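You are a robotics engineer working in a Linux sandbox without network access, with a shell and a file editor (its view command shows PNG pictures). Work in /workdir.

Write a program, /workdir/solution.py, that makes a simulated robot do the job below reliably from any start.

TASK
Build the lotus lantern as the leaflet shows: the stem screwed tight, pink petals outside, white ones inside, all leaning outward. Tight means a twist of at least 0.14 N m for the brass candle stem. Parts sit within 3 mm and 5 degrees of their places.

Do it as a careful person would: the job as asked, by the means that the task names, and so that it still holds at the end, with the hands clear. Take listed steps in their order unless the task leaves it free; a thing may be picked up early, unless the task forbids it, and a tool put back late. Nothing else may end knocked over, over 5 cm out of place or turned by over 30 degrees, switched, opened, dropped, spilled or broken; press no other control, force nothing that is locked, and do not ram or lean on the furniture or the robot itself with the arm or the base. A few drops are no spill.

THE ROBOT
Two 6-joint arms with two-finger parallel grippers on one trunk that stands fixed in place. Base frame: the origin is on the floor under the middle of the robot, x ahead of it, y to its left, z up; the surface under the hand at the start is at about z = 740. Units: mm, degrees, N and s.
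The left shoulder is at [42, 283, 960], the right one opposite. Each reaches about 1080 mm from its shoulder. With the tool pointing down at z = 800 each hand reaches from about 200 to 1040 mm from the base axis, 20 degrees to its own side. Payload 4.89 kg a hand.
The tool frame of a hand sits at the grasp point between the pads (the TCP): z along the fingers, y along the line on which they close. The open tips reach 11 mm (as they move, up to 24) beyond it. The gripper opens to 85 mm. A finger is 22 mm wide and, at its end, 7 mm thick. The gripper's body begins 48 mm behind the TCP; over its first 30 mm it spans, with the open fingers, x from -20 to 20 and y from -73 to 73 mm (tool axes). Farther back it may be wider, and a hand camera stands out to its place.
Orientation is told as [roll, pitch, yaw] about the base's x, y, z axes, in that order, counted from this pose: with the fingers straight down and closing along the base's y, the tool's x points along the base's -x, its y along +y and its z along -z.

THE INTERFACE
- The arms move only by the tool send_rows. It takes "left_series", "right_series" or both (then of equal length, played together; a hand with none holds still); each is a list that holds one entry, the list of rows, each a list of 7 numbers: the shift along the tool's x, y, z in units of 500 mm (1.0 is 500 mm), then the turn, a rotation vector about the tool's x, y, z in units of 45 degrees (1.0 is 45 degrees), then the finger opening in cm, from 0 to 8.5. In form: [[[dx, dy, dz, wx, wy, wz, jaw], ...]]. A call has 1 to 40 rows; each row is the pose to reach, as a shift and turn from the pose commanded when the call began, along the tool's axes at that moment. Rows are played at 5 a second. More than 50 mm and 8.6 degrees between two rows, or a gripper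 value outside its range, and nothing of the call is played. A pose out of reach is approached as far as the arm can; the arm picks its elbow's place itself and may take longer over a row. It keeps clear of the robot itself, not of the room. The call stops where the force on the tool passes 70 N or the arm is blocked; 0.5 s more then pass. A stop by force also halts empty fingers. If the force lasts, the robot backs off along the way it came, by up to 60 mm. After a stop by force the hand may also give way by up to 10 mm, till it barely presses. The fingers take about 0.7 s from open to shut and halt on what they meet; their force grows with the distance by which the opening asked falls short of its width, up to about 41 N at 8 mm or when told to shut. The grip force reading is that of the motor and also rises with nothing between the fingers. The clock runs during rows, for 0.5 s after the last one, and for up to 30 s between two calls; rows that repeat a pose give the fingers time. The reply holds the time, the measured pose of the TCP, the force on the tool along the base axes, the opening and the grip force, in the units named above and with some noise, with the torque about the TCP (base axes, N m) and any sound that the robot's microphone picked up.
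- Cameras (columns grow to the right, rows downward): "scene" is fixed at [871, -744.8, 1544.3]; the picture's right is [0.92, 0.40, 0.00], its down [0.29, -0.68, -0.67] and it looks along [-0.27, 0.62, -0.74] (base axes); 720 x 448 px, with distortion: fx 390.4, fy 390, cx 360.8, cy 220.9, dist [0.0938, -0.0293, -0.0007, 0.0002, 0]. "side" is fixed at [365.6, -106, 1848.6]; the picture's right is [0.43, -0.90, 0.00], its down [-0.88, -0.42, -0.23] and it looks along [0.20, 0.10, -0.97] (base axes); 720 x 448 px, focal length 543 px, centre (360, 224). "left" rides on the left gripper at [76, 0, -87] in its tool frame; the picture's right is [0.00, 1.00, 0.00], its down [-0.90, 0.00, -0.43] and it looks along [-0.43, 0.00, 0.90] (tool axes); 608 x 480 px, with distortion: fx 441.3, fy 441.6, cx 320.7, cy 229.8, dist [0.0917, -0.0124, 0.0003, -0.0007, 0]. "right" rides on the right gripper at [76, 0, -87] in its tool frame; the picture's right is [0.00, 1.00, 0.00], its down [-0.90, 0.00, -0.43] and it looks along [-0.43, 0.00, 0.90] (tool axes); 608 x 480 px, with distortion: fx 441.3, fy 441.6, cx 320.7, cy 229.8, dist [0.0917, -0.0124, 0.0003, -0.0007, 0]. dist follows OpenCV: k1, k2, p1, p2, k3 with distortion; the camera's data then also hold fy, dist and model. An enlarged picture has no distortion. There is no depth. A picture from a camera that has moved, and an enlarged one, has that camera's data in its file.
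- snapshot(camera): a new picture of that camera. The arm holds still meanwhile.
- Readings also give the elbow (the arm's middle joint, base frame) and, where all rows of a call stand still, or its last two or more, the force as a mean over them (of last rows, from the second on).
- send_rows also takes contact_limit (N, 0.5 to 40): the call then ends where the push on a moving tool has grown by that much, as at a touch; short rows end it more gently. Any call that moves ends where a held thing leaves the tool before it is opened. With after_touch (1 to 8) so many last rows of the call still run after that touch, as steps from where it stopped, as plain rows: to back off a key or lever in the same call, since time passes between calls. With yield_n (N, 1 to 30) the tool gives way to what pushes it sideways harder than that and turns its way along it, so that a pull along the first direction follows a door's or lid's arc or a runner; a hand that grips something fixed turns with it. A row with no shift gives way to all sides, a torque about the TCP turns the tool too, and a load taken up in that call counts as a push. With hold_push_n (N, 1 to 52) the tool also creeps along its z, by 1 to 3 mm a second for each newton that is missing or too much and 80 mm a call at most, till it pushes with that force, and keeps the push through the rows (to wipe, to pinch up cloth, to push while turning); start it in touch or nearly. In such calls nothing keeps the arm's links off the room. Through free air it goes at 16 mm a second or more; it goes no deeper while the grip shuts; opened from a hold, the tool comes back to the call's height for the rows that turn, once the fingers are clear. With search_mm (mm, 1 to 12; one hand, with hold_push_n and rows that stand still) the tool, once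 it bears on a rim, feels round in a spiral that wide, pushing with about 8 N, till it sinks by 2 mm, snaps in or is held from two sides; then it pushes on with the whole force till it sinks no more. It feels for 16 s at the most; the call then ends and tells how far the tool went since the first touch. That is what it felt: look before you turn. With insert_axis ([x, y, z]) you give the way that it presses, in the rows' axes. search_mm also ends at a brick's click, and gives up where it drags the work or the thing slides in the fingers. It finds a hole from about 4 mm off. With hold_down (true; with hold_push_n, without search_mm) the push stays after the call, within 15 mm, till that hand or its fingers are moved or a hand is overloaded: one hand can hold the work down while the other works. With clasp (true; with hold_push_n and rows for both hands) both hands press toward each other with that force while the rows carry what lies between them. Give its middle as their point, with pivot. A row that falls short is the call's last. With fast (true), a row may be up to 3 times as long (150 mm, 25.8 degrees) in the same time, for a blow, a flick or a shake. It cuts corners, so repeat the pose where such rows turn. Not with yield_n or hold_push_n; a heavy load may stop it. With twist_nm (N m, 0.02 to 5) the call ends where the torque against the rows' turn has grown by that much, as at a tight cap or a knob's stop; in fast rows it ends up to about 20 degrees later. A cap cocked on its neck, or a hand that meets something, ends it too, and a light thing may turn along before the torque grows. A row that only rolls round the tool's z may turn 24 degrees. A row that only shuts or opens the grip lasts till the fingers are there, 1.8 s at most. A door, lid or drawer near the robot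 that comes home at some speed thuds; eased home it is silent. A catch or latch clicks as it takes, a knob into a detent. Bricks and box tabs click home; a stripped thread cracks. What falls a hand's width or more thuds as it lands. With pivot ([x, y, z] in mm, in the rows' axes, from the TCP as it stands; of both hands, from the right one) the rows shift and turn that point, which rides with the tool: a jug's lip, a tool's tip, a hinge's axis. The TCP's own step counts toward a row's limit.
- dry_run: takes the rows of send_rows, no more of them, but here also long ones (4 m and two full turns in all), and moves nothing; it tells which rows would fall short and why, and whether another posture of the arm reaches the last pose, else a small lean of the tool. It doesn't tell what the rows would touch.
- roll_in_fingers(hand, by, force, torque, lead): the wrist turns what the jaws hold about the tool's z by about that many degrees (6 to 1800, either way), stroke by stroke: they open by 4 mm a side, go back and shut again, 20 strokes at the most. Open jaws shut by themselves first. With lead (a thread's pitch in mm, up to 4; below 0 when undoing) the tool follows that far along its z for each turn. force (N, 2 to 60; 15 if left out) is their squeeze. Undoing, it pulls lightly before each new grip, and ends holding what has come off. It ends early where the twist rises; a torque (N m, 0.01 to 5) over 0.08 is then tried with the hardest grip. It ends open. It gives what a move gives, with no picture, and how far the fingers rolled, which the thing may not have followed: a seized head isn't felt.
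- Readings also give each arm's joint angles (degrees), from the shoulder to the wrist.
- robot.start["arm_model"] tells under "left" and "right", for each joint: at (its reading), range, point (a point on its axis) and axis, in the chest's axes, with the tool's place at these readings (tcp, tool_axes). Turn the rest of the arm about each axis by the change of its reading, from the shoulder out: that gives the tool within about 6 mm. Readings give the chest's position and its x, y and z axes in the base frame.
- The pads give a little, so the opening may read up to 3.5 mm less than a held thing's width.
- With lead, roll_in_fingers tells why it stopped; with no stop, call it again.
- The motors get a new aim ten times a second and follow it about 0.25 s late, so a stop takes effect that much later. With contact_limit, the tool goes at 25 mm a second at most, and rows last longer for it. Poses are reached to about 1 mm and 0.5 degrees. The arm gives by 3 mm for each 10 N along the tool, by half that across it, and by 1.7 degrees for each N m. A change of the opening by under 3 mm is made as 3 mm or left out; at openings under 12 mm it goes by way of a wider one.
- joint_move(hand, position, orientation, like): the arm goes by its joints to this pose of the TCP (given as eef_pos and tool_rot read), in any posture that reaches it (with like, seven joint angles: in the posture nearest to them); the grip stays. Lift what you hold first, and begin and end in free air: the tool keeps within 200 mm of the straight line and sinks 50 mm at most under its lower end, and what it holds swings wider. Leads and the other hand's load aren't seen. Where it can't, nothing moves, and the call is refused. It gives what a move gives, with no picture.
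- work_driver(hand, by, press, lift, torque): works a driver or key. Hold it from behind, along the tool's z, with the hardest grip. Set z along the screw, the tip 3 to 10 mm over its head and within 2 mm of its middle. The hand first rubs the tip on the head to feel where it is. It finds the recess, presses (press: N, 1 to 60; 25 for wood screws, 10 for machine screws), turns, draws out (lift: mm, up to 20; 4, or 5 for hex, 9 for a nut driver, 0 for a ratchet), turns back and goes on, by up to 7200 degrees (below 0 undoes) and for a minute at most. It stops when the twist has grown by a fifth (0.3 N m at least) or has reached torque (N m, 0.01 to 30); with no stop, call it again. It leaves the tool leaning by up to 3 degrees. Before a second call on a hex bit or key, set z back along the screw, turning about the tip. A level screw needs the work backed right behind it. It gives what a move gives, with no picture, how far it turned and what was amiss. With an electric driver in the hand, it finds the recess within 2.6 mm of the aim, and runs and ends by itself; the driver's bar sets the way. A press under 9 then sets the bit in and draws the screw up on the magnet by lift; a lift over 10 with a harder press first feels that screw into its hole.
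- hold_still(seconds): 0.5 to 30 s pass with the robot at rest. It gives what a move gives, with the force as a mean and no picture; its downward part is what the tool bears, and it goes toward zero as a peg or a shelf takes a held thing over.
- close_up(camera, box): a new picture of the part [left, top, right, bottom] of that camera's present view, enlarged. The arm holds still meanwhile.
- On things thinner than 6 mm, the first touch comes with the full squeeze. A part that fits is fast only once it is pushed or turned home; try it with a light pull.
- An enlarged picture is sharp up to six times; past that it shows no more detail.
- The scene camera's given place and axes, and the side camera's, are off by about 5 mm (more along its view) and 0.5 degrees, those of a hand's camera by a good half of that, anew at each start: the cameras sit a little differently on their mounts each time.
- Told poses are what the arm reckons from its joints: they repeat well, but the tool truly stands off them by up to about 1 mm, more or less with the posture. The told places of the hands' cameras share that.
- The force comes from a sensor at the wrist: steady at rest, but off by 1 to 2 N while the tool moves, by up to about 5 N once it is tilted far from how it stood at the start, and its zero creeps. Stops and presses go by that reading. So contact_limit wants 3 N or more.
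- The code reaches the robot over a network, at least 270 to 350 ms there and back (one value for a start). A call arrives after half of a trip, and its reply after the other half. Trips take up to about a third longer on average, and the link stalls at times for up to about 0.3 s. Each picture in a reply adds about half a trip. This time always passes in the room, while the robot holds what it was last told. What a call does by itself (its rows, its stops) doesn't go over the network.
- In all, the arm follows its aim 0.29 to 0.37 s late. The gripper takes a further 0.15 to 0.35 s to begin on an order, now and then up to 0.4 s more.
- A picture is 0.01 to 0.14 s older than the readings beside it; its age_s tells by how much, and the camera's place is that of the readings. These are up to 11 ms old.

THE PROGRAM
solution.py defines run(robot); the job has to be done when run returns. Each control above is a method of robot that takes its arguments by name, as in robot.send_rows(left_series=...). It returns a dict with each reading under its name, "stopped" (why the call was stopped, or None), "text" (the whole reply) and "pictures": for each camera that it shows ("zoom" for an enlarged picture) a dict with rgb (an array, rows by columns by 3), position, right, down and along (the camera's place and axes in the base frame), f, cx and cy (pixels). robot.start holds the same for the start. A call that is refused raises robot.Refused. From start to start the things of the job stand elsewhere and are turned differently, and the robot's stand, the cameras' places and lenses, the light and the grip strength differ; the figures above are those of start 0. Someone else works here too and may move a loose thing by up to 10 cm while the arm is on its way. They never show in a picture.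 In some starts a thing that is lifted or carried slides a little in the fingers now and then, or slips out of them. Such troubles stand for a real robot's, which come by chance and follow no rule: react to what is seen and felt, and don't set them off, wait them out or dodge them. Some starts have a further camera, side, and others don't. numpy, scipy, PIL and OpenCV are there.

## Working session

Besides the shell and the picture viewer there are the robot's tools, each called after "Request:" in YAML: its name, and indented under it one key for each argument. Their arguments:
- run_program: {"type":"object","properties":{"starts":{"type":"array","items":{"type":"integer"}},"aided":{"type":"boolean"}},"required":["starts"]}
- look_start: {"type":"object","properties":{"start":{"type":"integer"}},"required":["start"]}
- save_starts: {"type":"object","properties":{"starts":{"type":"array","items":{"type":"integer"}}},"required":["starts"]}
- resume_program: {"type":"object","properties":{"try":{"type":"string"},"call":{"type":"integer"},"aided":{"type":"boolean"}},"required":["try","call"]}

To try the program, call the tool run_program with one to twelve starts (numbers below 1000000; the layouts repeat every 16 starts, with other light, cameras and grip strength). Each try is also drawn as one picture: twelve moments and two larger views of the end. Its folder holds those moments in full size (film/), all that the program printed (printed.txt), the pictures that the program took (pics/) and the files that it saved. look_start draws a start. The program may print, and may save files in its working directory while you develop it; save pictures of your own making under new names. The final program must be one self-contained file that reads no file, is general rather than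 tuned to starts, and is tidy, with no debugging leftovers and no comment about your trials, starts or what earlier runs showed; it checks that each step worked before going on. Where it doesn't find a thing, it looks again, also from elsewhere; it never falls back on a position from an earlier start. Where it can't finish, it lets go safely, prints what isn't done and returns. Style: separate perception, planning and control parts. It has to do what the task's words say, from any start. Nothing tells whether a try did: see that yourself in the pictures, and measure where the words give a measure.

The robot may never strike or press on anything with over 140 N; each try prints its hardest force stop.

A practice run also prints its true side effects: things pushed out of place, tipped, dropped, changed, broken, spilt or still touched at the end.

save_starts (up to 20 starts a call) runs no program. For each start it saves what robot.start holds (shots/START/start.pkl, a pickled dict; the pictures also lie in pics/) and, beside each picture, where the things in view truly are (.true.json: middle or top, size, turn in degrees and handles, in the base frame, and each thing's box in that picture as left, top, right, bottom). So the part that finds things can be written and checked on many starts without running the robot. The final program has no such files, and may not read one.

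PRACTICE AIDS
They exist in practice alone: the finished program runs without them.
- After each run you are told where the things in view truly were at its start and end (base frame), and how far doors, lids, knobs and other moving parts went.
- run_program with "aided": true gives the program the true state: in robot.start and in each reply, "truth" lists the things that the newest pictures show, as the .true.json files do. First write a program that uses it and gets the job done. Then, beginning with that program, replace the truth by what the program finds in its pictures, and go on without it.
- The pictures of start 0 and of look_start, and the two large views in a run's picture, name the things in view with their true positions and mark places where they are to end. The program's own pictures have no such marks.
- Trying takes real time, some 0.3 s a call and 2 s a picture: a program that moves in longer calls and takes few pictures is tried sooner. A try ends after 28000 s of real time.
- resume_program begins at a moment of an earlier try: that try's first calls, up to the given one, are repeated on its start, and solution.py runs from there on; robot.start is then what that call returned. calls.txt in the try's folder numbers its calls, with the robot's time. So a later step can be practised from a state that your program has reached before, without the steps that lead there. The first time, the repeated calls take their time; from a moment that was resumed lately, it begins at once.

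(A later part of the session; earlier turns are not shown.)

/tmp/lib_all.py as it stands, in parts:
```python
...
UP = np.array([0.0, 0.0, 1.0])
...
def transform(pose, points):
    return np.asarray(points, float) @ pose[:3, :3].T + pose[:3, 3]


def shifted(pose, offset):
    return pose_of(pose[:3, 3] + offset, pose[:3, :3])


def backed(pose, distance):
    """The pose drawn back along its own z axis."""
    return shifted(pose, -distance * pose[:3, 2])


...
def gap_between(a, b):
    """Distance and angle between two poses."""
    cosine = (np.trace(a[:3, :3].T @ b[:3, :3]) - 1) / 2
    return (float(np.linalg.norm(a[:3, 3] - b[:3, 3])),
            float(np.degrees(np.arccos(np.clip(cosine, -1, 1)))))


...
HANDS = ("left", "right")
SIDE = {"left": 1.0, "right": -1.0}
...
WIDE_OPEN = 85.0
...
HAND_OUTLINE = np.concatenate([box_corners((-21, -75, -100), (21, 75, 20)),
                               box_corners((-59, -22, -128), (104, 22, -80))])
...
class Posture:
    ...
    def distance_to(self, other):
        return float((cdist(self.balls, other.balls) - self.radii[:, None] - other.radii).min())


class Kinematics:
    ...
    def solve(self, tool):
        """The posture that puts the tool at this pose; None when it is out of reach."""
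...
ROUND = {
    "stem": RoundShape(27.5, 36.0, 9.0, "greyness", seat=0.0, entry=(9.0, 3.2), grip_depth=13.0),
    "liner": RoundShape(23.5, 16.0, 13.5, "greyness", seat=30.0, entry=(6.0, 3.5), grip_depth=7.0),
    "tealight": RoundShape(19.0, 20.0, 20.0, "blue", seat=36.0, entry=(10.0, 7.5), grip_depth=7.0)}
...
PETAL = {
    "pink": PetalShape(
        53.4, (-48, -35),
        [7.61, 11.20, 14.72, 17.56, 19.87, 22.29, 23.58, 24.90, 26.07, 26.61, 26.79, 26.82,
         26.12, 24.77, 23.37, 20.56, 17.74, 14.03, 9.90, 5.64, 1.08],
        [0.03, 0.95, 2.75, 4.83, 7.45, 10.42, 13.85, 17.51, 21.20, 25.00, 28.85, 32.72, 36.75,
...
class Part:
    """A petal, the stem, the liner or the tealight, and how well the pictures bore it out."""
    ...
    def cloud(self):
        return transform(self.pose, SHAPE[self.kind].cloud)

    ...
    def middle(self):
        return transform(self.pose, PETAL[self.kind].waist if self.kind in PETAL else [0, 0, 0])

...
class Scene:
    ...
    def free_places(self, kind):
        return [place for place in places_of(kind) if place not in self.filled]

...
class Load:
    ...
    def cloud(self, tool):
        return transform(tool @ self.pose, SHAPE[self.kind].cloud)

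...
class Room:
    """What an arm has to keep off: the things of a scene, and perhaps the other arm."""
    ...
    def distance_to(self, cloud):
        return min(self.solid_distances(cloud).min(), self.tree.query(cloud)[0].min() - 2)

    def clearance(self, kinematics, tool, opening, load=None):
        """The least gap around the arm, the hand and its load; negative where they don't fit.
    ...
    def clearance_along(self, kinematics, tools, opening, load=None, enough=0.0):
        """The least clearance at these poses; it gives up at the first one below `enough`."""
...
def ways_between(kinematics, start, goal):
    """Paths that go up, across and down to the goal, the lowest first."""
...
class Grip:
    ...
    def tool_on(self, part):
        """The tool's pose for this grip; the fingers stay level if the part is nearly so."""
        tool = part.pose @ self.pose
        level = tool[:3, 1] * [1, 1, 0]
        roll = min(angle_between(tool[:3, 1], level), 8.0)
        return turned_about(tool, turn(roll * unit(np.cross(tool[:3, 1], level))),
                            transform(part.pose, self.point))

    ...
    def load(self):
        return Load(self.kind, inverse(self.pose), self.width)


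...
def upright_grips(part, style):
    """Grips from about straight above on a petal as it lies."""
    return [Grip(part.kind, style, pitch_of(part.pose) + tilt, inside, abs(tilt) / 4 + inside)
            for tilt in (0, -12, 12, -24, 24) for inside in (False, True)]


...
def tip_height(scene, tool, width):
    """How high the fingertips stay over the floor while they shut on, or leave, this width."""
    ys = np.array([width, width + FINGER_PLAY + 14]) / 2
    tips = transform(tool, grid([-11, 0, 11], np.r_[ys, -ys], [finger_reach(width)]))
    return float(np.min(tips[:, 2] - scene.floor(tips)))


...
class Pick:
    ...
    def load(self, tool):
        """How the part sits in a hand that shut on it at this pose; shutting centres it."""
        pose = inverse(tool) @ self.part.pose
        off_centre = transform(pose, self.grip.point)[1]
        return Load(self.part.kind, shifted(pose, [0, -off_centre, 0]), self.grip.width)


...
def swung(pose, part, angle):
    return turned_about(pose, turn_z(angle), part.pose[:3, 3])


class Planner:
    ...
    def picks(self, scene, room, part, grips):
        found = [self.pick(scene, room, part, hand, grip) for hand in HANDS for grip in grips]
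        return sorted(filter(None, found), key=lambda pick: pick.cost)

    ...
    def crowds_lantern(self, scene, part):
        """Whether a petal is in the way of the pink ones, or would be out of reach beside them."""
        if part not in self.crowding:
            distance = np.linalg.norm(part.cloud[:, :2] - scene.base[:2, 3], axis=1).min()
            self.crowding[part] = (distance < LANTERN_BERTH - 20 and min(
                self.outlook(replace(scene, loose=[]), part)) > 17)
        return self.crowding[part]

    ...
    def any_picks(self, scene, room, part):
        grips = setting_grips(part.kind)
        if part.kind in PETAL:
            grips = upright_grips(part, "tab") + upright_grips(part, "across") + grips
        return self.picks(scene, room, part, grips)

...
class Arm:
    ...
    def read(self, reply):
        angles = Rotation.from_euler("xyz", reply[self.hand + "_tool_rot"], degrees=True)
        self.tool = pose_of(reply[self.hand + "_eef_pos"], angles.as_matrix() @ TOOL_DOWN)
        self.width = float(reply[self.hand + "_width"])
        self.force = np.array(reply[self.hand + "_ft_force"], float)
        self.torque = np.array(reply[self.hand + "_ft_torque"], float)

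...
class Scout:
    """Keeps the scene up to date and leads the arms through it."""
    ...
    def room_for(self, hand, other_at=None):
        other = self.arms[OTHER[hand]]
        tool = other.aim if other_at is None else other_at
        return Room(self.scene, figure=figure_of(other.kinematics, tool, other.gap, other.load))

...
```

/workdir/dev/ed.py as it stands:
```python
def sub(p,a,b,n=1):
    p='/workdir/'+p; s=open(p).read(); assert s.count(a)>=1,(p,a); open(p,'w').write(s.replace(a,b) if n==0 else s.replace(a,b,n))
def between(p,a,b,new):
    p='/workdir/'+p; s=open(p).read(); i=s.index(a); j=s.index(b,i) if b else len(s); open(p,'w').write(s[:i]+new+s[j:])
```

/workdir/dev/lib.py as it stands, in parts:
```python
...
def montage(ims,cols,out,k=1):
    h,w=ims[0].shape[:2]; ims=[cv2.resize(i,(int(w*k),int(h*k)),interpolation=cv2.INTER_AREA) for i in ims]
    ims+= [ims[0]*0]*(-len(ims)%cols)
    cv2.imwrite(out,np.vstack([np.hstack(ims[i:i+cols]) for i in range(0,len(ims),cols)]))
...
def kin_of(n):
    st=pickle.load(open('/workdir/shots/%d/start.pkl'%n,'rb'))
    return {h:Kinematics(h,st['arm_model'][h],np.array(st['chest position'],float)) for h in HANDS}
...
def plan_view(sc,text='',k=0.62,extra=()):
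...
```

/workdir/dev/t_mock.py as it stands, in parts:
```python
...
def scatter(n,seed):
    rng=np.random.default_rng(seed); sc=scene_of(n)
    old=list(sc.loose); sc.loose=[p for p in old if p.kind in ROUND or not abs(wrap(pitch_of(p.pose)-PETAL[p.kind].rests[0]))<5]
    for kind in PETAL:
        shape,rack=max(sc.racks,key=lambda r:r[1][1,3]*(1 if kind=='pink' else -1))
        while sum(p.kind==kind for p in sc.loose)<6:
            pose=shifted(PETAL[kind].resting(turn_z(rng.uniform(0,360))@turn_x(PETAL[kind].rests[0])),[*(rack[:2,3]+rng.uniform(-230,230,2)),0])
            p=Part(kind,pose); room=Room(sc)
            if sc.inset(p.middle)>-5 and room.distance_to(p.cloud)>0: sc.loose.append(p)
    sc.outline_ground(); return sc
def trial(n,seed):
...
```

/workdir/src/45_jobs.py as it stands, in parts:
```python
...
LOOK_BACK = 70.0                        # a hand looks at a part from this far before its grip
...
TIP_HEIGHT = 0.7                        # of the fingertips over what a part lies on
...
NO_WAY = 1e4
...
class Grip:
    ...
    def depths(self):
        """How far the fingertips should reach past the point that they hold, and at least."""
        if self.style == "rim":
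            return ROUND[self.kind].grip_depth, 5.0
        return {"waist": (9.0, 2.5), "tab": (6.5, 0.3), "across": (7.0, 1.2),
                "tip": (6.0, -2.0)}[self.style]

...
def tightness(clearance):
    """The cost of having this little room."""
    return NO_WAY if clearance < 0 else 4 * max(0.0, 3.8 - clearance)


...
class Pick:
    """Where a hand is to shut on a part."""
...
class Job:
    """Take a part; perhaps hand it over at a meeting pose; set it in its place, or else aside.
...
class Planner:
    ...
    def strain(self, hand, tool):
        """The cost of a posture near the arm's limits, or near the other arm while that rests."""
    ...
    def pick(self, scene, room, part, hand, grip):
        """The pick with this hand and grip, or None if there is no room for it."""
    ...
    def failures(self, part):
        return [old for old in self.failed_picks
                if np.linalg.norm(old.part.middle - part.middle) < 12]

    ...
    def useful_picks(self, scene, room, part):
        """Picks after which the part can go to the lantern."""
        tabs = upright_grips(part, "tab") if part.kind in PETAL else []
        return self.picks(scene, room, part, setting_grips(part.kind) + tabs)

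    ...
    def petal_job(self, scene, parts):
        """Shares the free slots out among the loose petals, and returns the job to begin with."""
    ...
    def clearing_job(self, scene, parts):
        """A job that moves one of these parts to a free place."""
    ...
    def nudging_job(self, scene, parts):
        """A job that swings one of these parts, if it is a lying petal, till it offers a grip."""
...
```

View /tmp/m.png

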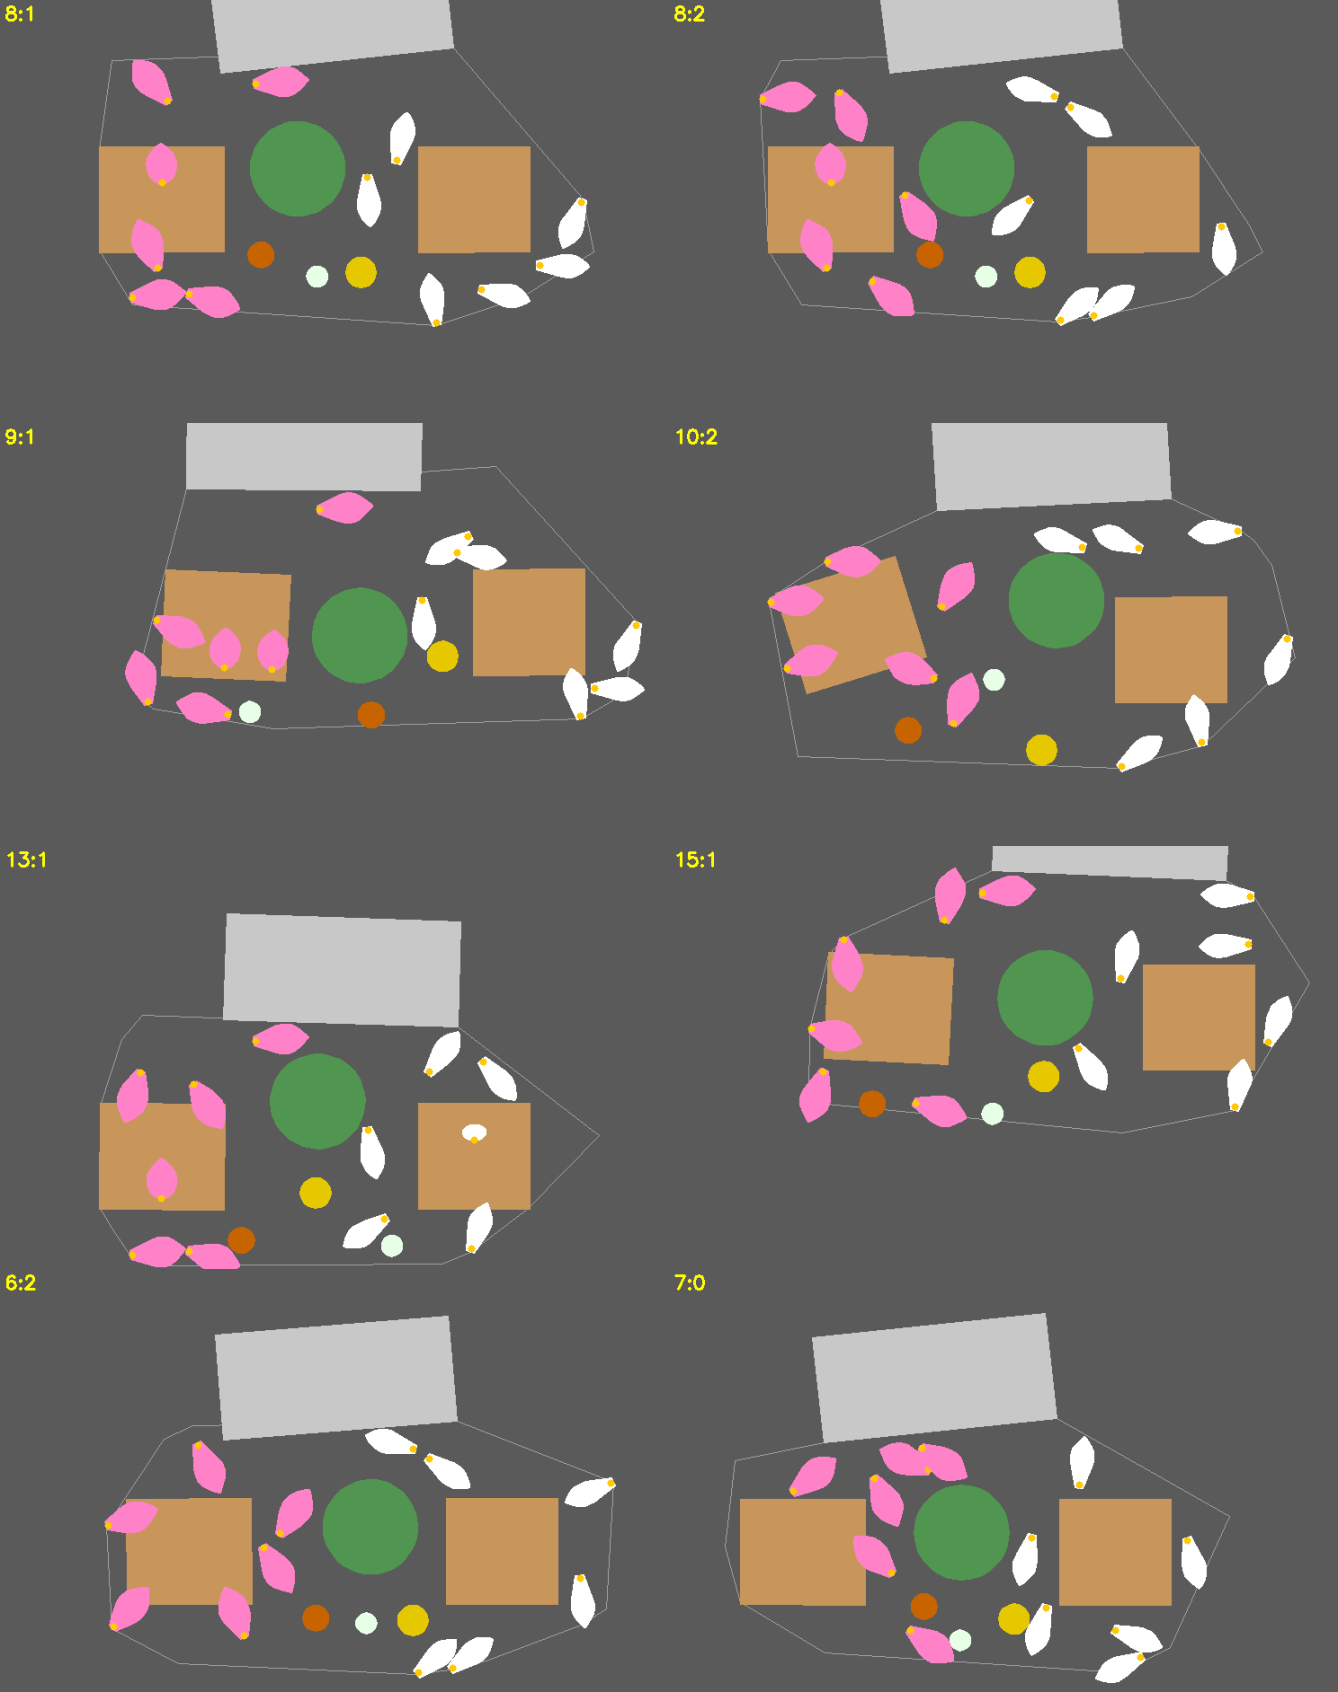

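View /tmp/m2.png

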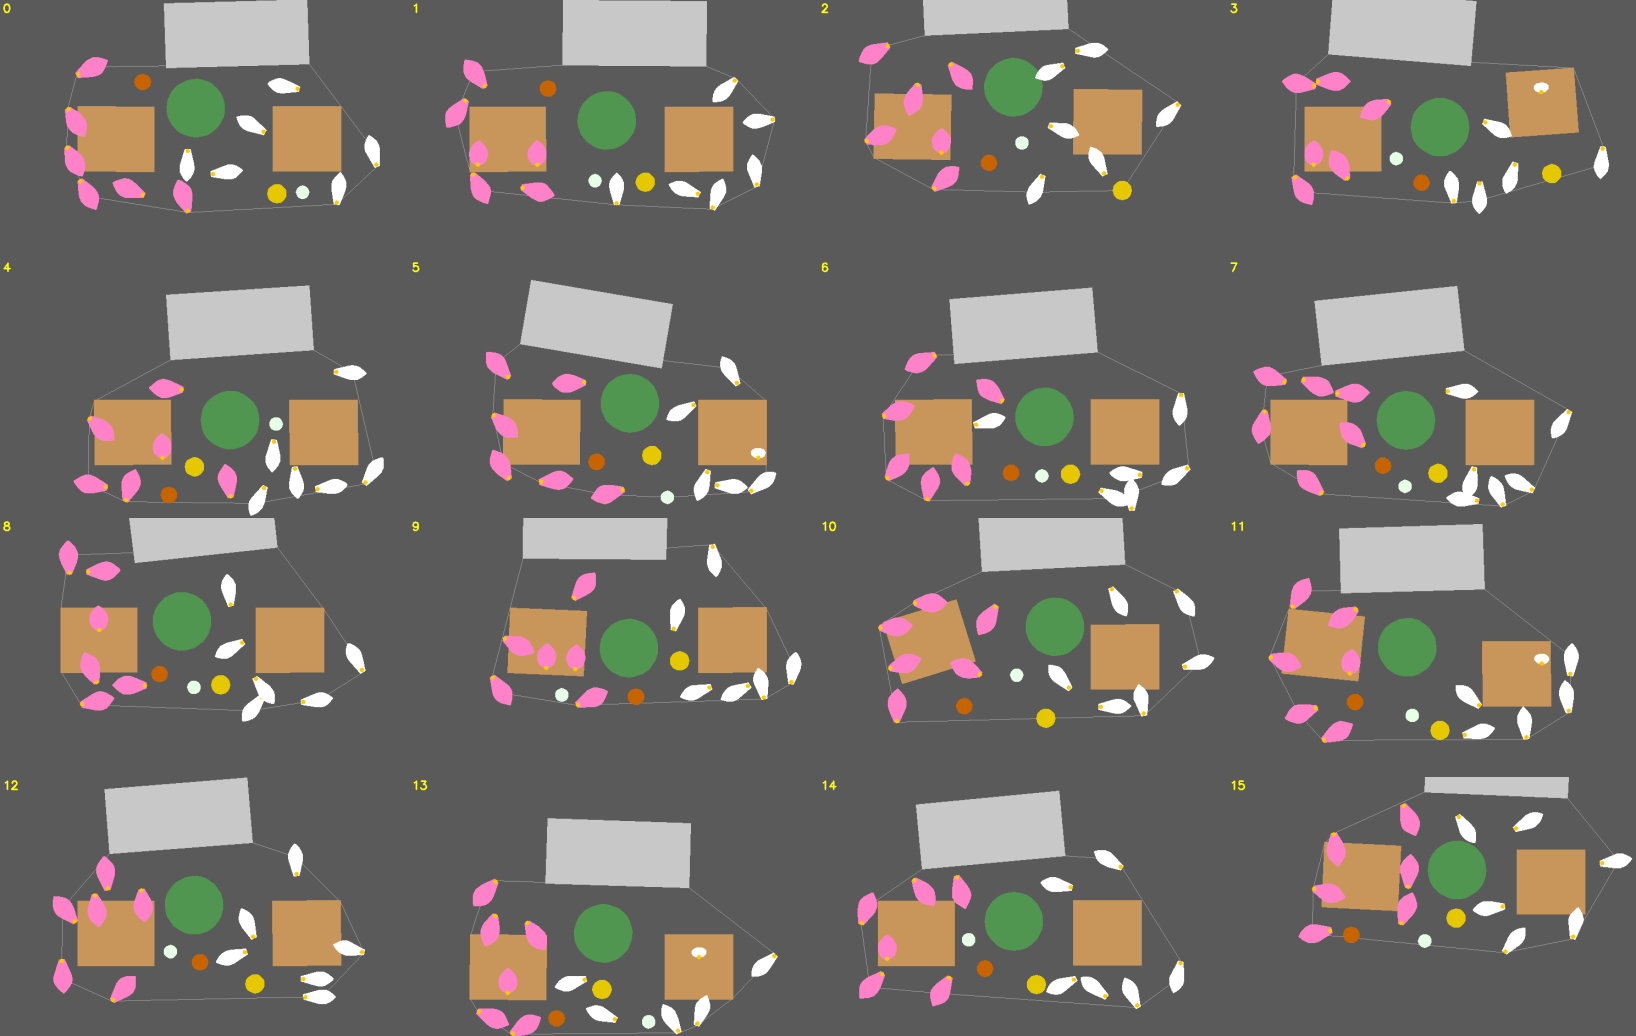

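```bash
cd /workdir && cat > /tmp/a.py <<'EOF'
__name__='x'
exec(open('/workdir/dev/t_mock.py').read())
for n,seed,at in ((8,2,(624,109)),(10,2,(810,-133)),(8,1,(873,49)),(13,1,(674,49)),(15,1,(940,-54))):
    sc=scatter(n,seed); P=Planner(kin_of(n)); sc.filled=[(k,0) for k in ROUND]
    part=min(sc.loose,key=lambda p:np.linalg.norm(p.middle[:2]-at)); sc.loose=[part]
    print(n,seed,'crowds',P.crowds_lantern(sc,part),'any',len(P.any_picks(sc,Room(sc),part)),'tip',[round(p.cost) for p in P.picks(sc,Room(sc),part,upright_grips(part,'tip'))], 'dist',Room(sc,[part]).distance_to(part.cloud))
    for st in ('tab','across','tip'):
        print('  ',st,[ (round(Room(sc).clearance(P.kinematics[h],backed(g.tool_on(part),max(0,0.7-tip_height(sc,g.tool_on(part),g.width))),g.opening))) for h in HANDS for g in upright_grips(part,st)[:6]])
    room=Room(sc,[part])
    for a in (20,-20,30,-30,45,-45):
        m=Part(part.kind,swung(part.pose,part,a)); print('   ',a,round(room.distance_to(m.cloud),1),[round(p.cost) for p in P.any_picks(sc,room,m)][:3])
EOF
export OMP_NUM_THREADS=1; (python /tmp/a.py & timeout 200 python -X faulthandler -c "
import faulthandler,sys; faulthandler.dump_traceback_later(100,exit=True)
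sys.argv=['x','6:2']; exec(open('/workdir/dev/t_mock.py').read())" 2>&1 | tail -20; wait)
```

```text
8 2 crowds True any 0 tip [14, 15, 15, 19, 20, 20, 27, 28, 28] dist 11.936532808393679
   tab [4, 4, 5, 5, 1, 1, 4, -40, 5, -40, 1, -40]
   across [7, 7, -5, -5, 4, 4, 7, -40, -5, -40, 4, -40]
   tip [2, 2, 1, 1, 3, 3, 2, -40, 1, -40, 3, -40]
    20 -7.1 [9, 10, 11]
    -20 3.1 []
    30 -15.7 [0, 1, 1]
    -30 -6.2 []
    45 -22.4 [0, 1, 1]
    -45 -16.2 []
10 2 crowds True any 0 tip [17, 18, 27, 28, 30, 31, 31, 32] dist 2.281409082785757
   tab [-40, -40, -40, -40, -40, -40, -6, -6, -6, -6, -6, -6]
   across [-40, -40, 5, 5, -40, -40, 6, 6, 5, 5, 5, 5]
   tip [1, 1, 1, 1, -40, -40, 1, 1, 1, 1, 1, 1]
    20 -15.9 []
    -20 14.4 [5, 6]
    30 -21.6 []
    -30 4.6 [5, 6]
    45 -22.5 []
    -45 -6.7 [5, 8, 9]
8 1 crowds True any 0 tip [] dist 3.5578261399603575
   tab [-13, -13, -15, -15, -13, -13, -40, -40, -40, -40, -40, -40]
   across [-14, -14, -17, -17, -40, -40, -40, -40, -40, -40, -15, -15]
   tip [-10, -10, -12, -12, -40, -40, -40, -40, -40, -40, -10, -10]
    20 -16.2 []
    -20 12.6 [0, 3, 3]
    30 -25.7 [23, 24]
    -30 13.1 [0, 0, 0]
    45 -39.5 [13, 14, 15]
    -45 1.5 [0, 0, 0]
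13 1 crowds True any 0 tip [] dist 4.6949443424155035
   tab [-5, -5, -2, -2, -8, -8, -5, -5, -2, -2, -8, -8]
   across [-12, -12, -11, -11, -16, -16, -12, -12, -11, -11, -16, -16]
   tip [-13, -13, -10, -10, -17, -17, -13, -13, -10, -10, -17, -17]
    20 -14.7 [9, 10, 10]
    -20 -4.7 [11, 12, 12]
    30 -23.9 [5, 6, 6]
    -30 -15.7 [5, 6, 6]
    45 -38.1 [3, 3, 5]
    -45 -22.7 [0, 0, 1]
15 1 crowds True any 0 tip [] dist 8.246804972173635
   tab [-40, -40, -40, -40, -40, -40, -40, -40, -40, -40, -40, -40]
   across [-40, -40, -40, -40, -40, -40, -40, -40, -40, -40, -40, -40]
   tip [-40, -40, -40, -40, -40, -40, -40, -40, -40, -40, -40, -40]
    20 -11.1 [13, 14]
    -20 25.5 [0, 1, 3]
    30 -20.3 [13, 14]
    -30 25.9 [0, 1, 3]
    45 -34.5 [13, 14]
    -45 26.8 [0, 1, 3]
6 2 OK 23s jobs 18 rows 1796  
```

```bash
cd /workdir && cat > /tmp/e.py <<'EOF'
exec(open('/workdir/dev/ed.py').read())
J='src/45_jobs.py'
between(J,'    def pick(self, scene, room, part, hand, grip):','    def failures(self','''    def pick(self, scene, room, part, hand, grip):
        """The pick with this hand and grip, or None if there is no room for it."""
        centred = grip.tool_on(part)
        if centred[2, 2] > -0.55:
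            return None
        cost = max(self.strain(hand, backed(centred, back)) for back in (0, LOOK_BACK))
        if cost >= NO_WAY:
            return None

        def squeezed_in(sidestep):
            """The cost and the pose with the fingers this far off the middle."""
            tool = shifted(centred, sidestep * centred[:3, 1])
            lack = max(0.0, TIP_HEIGHT - tip_height(scene, tool, grip.width)) / -tool[2, 2]
            if lack > grip.depths[0] - grip.depths[1]:
                return NO_WAY, tool
            tool = backed(tool, lack)
            way = [backed(tool, back) for back in (0, 10, 25, 45)] + [shifted(tool, 55 * UP)]
            clearance = room.clearance_along(self.kinematics[hand], way, grip.opening)
            return tightness(clearance) + 0.25 * lack ** 2 + abs(sidestep), tool

        squeeze, tool = squeezed_in(0)
        if squeeze > 7:
            squeeze, tool = min((squeeze, tool), squeezed_in(-3), squeezed_in(3),
                                key=lambda way: way[0])
        if squeeze >= NO_WAY or room.clearance(self.kinematics[hand], backed(tool, LOOK_BACK),
                                               WIDE_OPEN) < 2:
            return None
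        cost += squeeze + grip.cost - SIDE[hand] * tool[1, 3] / 250
        cost += sum(3 + 12 * (old.hand == hand and gap_between(old.tool, tool)[1] < 8)
                    for old in self.failures(part))
        return Pick(part, hand, grip, tool, cost)

''')
between(J,'    def next_job(self','class HoleSearch','''    def freeing_job(self, scene, parts):
        """A job that makes room for a grip on one of these parts."""
        neighbours = [other for other in scene.loose if other not in parts and any(
            cdist(other.cloud, part.cloud).min() < 45 for part in parts)]
        return (self.clearing_job(scene, parts) or self.clearing_job(scene, neighbours)
                or self.nudging_job(scene, parts + neighbours))

    def next_job(self, scene, kind):
        """The next job towards having the parts of this kind in their places."""
        parts = [part for part in scene.loose if part.kind == kind]
        if not parts:
            return None
        if kind in ROUND:
            picks = self.useful_picks(scene, Room(scene), parts[0])
            return Job(picks[0], (kind, 0)) if picks else self.freeing_job(scene, parts)
        crowding = [part for part in scene.loose if part.kind in PETAL
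                    and scene.free_places("pink") and self.crowds_lantern(scene, part)]
        crowding.sort(key=lambda part: part.kind == kind)
        only_one = [part.kind for part in crowding] == [kind]
        job = (only_one and self.petal_job(scene, crowding) or self.freeing_job(scene, crowding)
               or self.petal_job(scene, parts) or self.freeing_job(scene, parts))
        if job and len(self.failures(job.pick.part)) >= 3:
            return self.nudging_job(scene, [job.pick.part]) or job
        return job


''')
EOF
python /tmp/e.py; sed -i 's/room.distance_to(p.cloud)>0: sc.loose.append(p)/room.distance_to(p.cloud)>0 and transform(inverse(sc.leaflet),p.cloud)[:,0].max()<-25: sc.loose.append(p)/' dev/t_mock.py
export OMP_NUM_THREADS=1; (timeout 570 python dev/t_mock.py 7 $(for n in 0 1 2 3 4 5 6 7; do echo $n:3 $n:4; done) > /tmp/m1.txt 2>&1 & timeout 570 python dev/t_mock.py 8:2 10:2 10:1 13:2 $(for n in 8 9 10 11 12 13 14 15; do echo $n:3 $n:4; done) > /tmp/m2.txt 2>&1; wait); cut -c1-600 /tmp/m1.txt /tmp/m2.txt
```

```text
7 0 OK 39s jobs 20 rows 1990 p:Lti-47(12)SWING-20[520. 459.] 
0 3 OK 33s jobs 20 rows 2010  
0 4 FAILED 18s jobs 8 rows 636 s:Rri0(-1) l:Lri0(-1) t:Rri0(-1) p:Lwa-20(-0) p:Rwa-20(1) p:Rwa-20(-0) p:Lwa-35(6) p:Lwa-35(6) <<Setback: no pink petal is to be had.>> <<Setback: no pink petal is to be had.>> <<Setback: no pink petal is to be had.>> <<Setback: no pink petal is to be had.>> [('pink', array([613.,  78., 754.])), ('white', array([ 477., -170.,  743.])), ('white', array([ 546., -139.,  743.])), ('white', array([ 475., -111.,  743.])), ('white', array([ 731., -219.,  743.])), ('white', array([ 461., -421.,  743.])), ('white', array([ 660., -212.,  743.]))]
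1 3 OK 28s jobs 19 rows 1885  
1 4 OK 19s jobs 15 rows 1545  
2 3 OK 18s jobs 17 rows 1703  
2 4 OK 24s jobs 18 rows 1851 <<Setback: the right hand has no clear way.>> 
3 3 OK 65s jobs 18 rows 1719  
3 4 OK 21s jobs 17 rows 1633  
4 3 OK 21s jobs 18 rows 1791  
4 4 OK 38s jobs 18 rows 1822  
5 3 FAILED 34s jobs 90 rows 4808 s:Rri0(-1) l:Lri-45(1) t:Rri0(0) w:Rta109(-1)ASIDE w:Rac109(5)ASIDE w:Rta108(-1)ASIDE w:Rta108(-1)ASIDE w:Rta108(-1)ASIDE w:Rta108(-1)ASIDE w:Rta108(-1)ASIDE w:Rta108(-1)ASIDE w:Rta108(-1)ASIDE w:Rta108(-1)ASIDE w:Rta108(-1)ASIDE w:Rta108(-1)ASIDE w:Rta108(-1)ASIDE w:Rta108(-1)ASIDE w:Rta108(-1)ASIDE w:Rta108(-1)ASIDE w:Rta108(-1)ASIDE w:Rta108(-1)ASIDE w:Rta108(-1)ASIDE w:Rta108(-1)ASIDE w:Rta108(-1)ASIDE w:Rta108(-1)ASIDE w:Rta108(-1)ASIDE w:Rta108(-1)ASIDE w:Rta108(-1)ASIDE w:Rta108(-1)ASIDE w:Rta108(-1)ASIDE w:Rta108(-1)ASIDE w:Rta108(-1)ASIDE w:Rta108(-1)A
5 4 OK 23s jobs 18 rows 1720  
6 3 OK 23s jobs 17 rows 1686  
6 4 OK 21s jobs 18 rows 1770 w:Rti109(15)SWING20[ 571. -514.] 
7 3 OK 37s jobs 20 rows 1893 w:Rti109(17)SWING20[ 452. -117.] 
7 4 OK 96s jobs 19 rows 1914 <<Setback: the right hand has no clear way.>> 
8 2 FAILED 21s jobs 9 rows 636 s:Rri0(-0) l:Lri0(-0) t:Rri0(-0) w:Rta109(0)ASIDE p:Lwa-20(-1) p:Lwa-20(-1) p:Lwa-35(6) p:Lwa-35(9) p:Lwa-20(14) <<Setback: no pink petal is to be had.>> <<Setback: no pink petal is to be had.>> <<Setback: no pink petal is to be had.>> <<Setback: no pink petal is to be had.>> [('pink', array([624., 109., 754.])), ('white', array([ 510., -156.,  743.])), ('white', array([ 844., -245.,  743.])), ('white', array([820., -54., 743.])), ('white', array([ 803., -167.,  743.])), ('white', array([782., -97., 743.])), ('white', array([496.,  -1., 743.]))]
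10 2 FAILED 21s jobs 15 rows 1449 s:Rri0(-0) l:Lri0(-1) t:Rri0(-0) w:Rta109(-1)ASIDE p:Rwa-20(0) p:Rwa-20(0) p:Lwa-35(6) p:Lwa-35(7) p:Lwa-35(7) p:Lwa-35(10) w:Rta109(-2) w:Lta108(-0) w:Lta109(1) w:Rta109(-1) w:Rta91(6) <<Setback: no white petal is to be had.>> <<Setback: no white petal is to be had.>> <<Setback: no white petal is to be had.>> <<Setback: no white petal is to be had.>> [('white', array([ 810., -133.,  743.]))]
10 1 OK 27s jobs 17 rows 1712 <<Setback: the left hand has no clear way.>> 
13 2 OK 22s jobs 16 rows 1589 <<Setback: the left hand has no clear way.>> 
8 3 OK 21s jobs 17 rows 1715  
8 4 OK 21s jobs 16 rows 1624  
9 3 OK 27s jobs 19 rows 1871  
9 4 OK 52s jobs 20 rows 2010  
10 3 OK 36s jobs 17 rows 1777 w:Rti109(16)SWING-20[ 776. -222.] 
10 4 OK 21s jobs 18 rows 1865 <<Setback: the left hand has no clear way.>> 
11 3 OK 34s jobs 16 rows 1565  
11 4 OK 21s jobs 18 rows 1761  
12 3 OK 30s jobs 19 rows 1878  
12 4 OK 18s jobs 15 rows 1632  
13 3 OK 71s jobs 20 rows 1912 <<Setback: the left hand has no clear way.>> 
13 4 OK 25s jobs 16 rows 1585 <<Setback: the left hand has no clear way.>> 
14 3 OK 29s jobs 18 rows 1813  
14 4 OK 33s jobs 16 rows 1625  
15 3 OK 20s jobs 18 rows 1793 <<Setback: the left hand has no clear way.>> 
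```

```bash
cd /workdir && cat > /tmp/a.py <<'EOF'
__name__='x'
exec(open('/workdir/dev/t_mock.py').read())
import traceback
ims=[plan_view(scatter(n,s),'%d:%d'%(n,s)) for n,s in ((0,4),(5,3),(8,2),(10,2))]
old=Scout.travel
def travel(self,hand,goal,opening=None):
    try: return old(self,hand,goal,opening)
    except Setback:
        arm=self.arms[hand]; room=self.room_for(hand); K=arm.kinematics
        sys.stderr.write('%s %s goal %s joints %s -> %s clear start %.1f goal %.1f alone %.1f load %s\n'%([f.name for f in traceback.extract_stack()][-2],hand,goal[:3,3].round(),K.solve(arm.aim).joints.round(),K.solve(goal) and K.solve(goal).joints.round(),room.clearance(K,arm.aim,arm.gap,arm.load),room.clearance(K,goal,arm.gap,arm.load),Room(self.scene).clearance(K,goal,arm.gap,arm.load),arm.load and arm.load.kind))
        sys.stderr.write('   ways %s\n'%[round(room.clearance_along(K,p,arm.gap,arm.load,-50)) for p in ways_between(K,arm.aim,goal)])
        ims.append(plan_view(self.scene,hand,extra=[transform(goal,HAND_OUTLINE)]+([arm.load.cloud(goal)] if arm.load else [])))
        raise
Scout.travel=travel
for n,s in ((2,4),(10,1),(13,2),(10,4),(13,4),(15,3)): trial(n,s)
montage(ims,2,'/tmp/m.png',0.9)
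EOF
OMP_NUM_THREADS=1 python /tmp/a.py
```

```text
2 4 OK 25s jobs 18 rows 1851 <<Setback: the right hand has no clear way.>> 
10 1 OK 30s jobs 17 rows 1712 <<Setback: the left hand has no clear way.>> 
13 2 OK 26s jobs 16 rows 1589 <<Setback: the left hand has no clear way.>> 
10 4 OK 27s jobs 18 rows 1865 <<Setback: the left hand has no clear way.>> 
13 4 OK 25s jobs 16 rows 1585 <<Setback: the left hand has no clear way.>> 
15 3 OK 25s jobs 18 rows 1793 <<Setback: the left hand has no clear way.>> hand_over right goal [ 760. -293.  833.] joints [ 13.  65.  34.  91.  99. -46.] -> [ -14.   42.   87.  117.   50. -108.] clear start 7.1 goal 40.0 alone 40.0 load white
   ways [-1, 1, 21, -40, -40]
review left goal [ 652. -241.  999.] joints [ 39.  34.  70. 114.  98.  38.] -> None clear start 40.0 goal -40.0 alone -40.0 load None
   ways []
approach left goal [ 297. -286.  835.] joints [-23. -11. 114. 102.  90. -23.] -> [ 61.  43.  76. 119.  90.  43.] clear start 40.0 goal -7.2 alone 40.0 load None
   ways [-7, -7, -7, -7, -7, -7, -7, -7, -7]
review left goal [ 652. -241.  999.] joints [ 39.  34.  70. 114.  98.  38.] -> None clear start 40.0 goal -40.0 alone -40.0 load None
   ways []
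approach left goal [ 297. -286.  835.] joints [ 38.  53.  48.  80. 104. -32.] -> [ 61.  43.  76. 119.  90.  43.] clear start 37.6 goal -7.2 alone 40.0 load None
   ways [-7, -7, -7, -7, -7, -7, -7]
review left goal [ 698. -221.  999.] joints [ 36.  36.  66. 113.  97.  35.] -> None clear start 40.0 goal -40.0 alone -40.0 load None
   ways []
```

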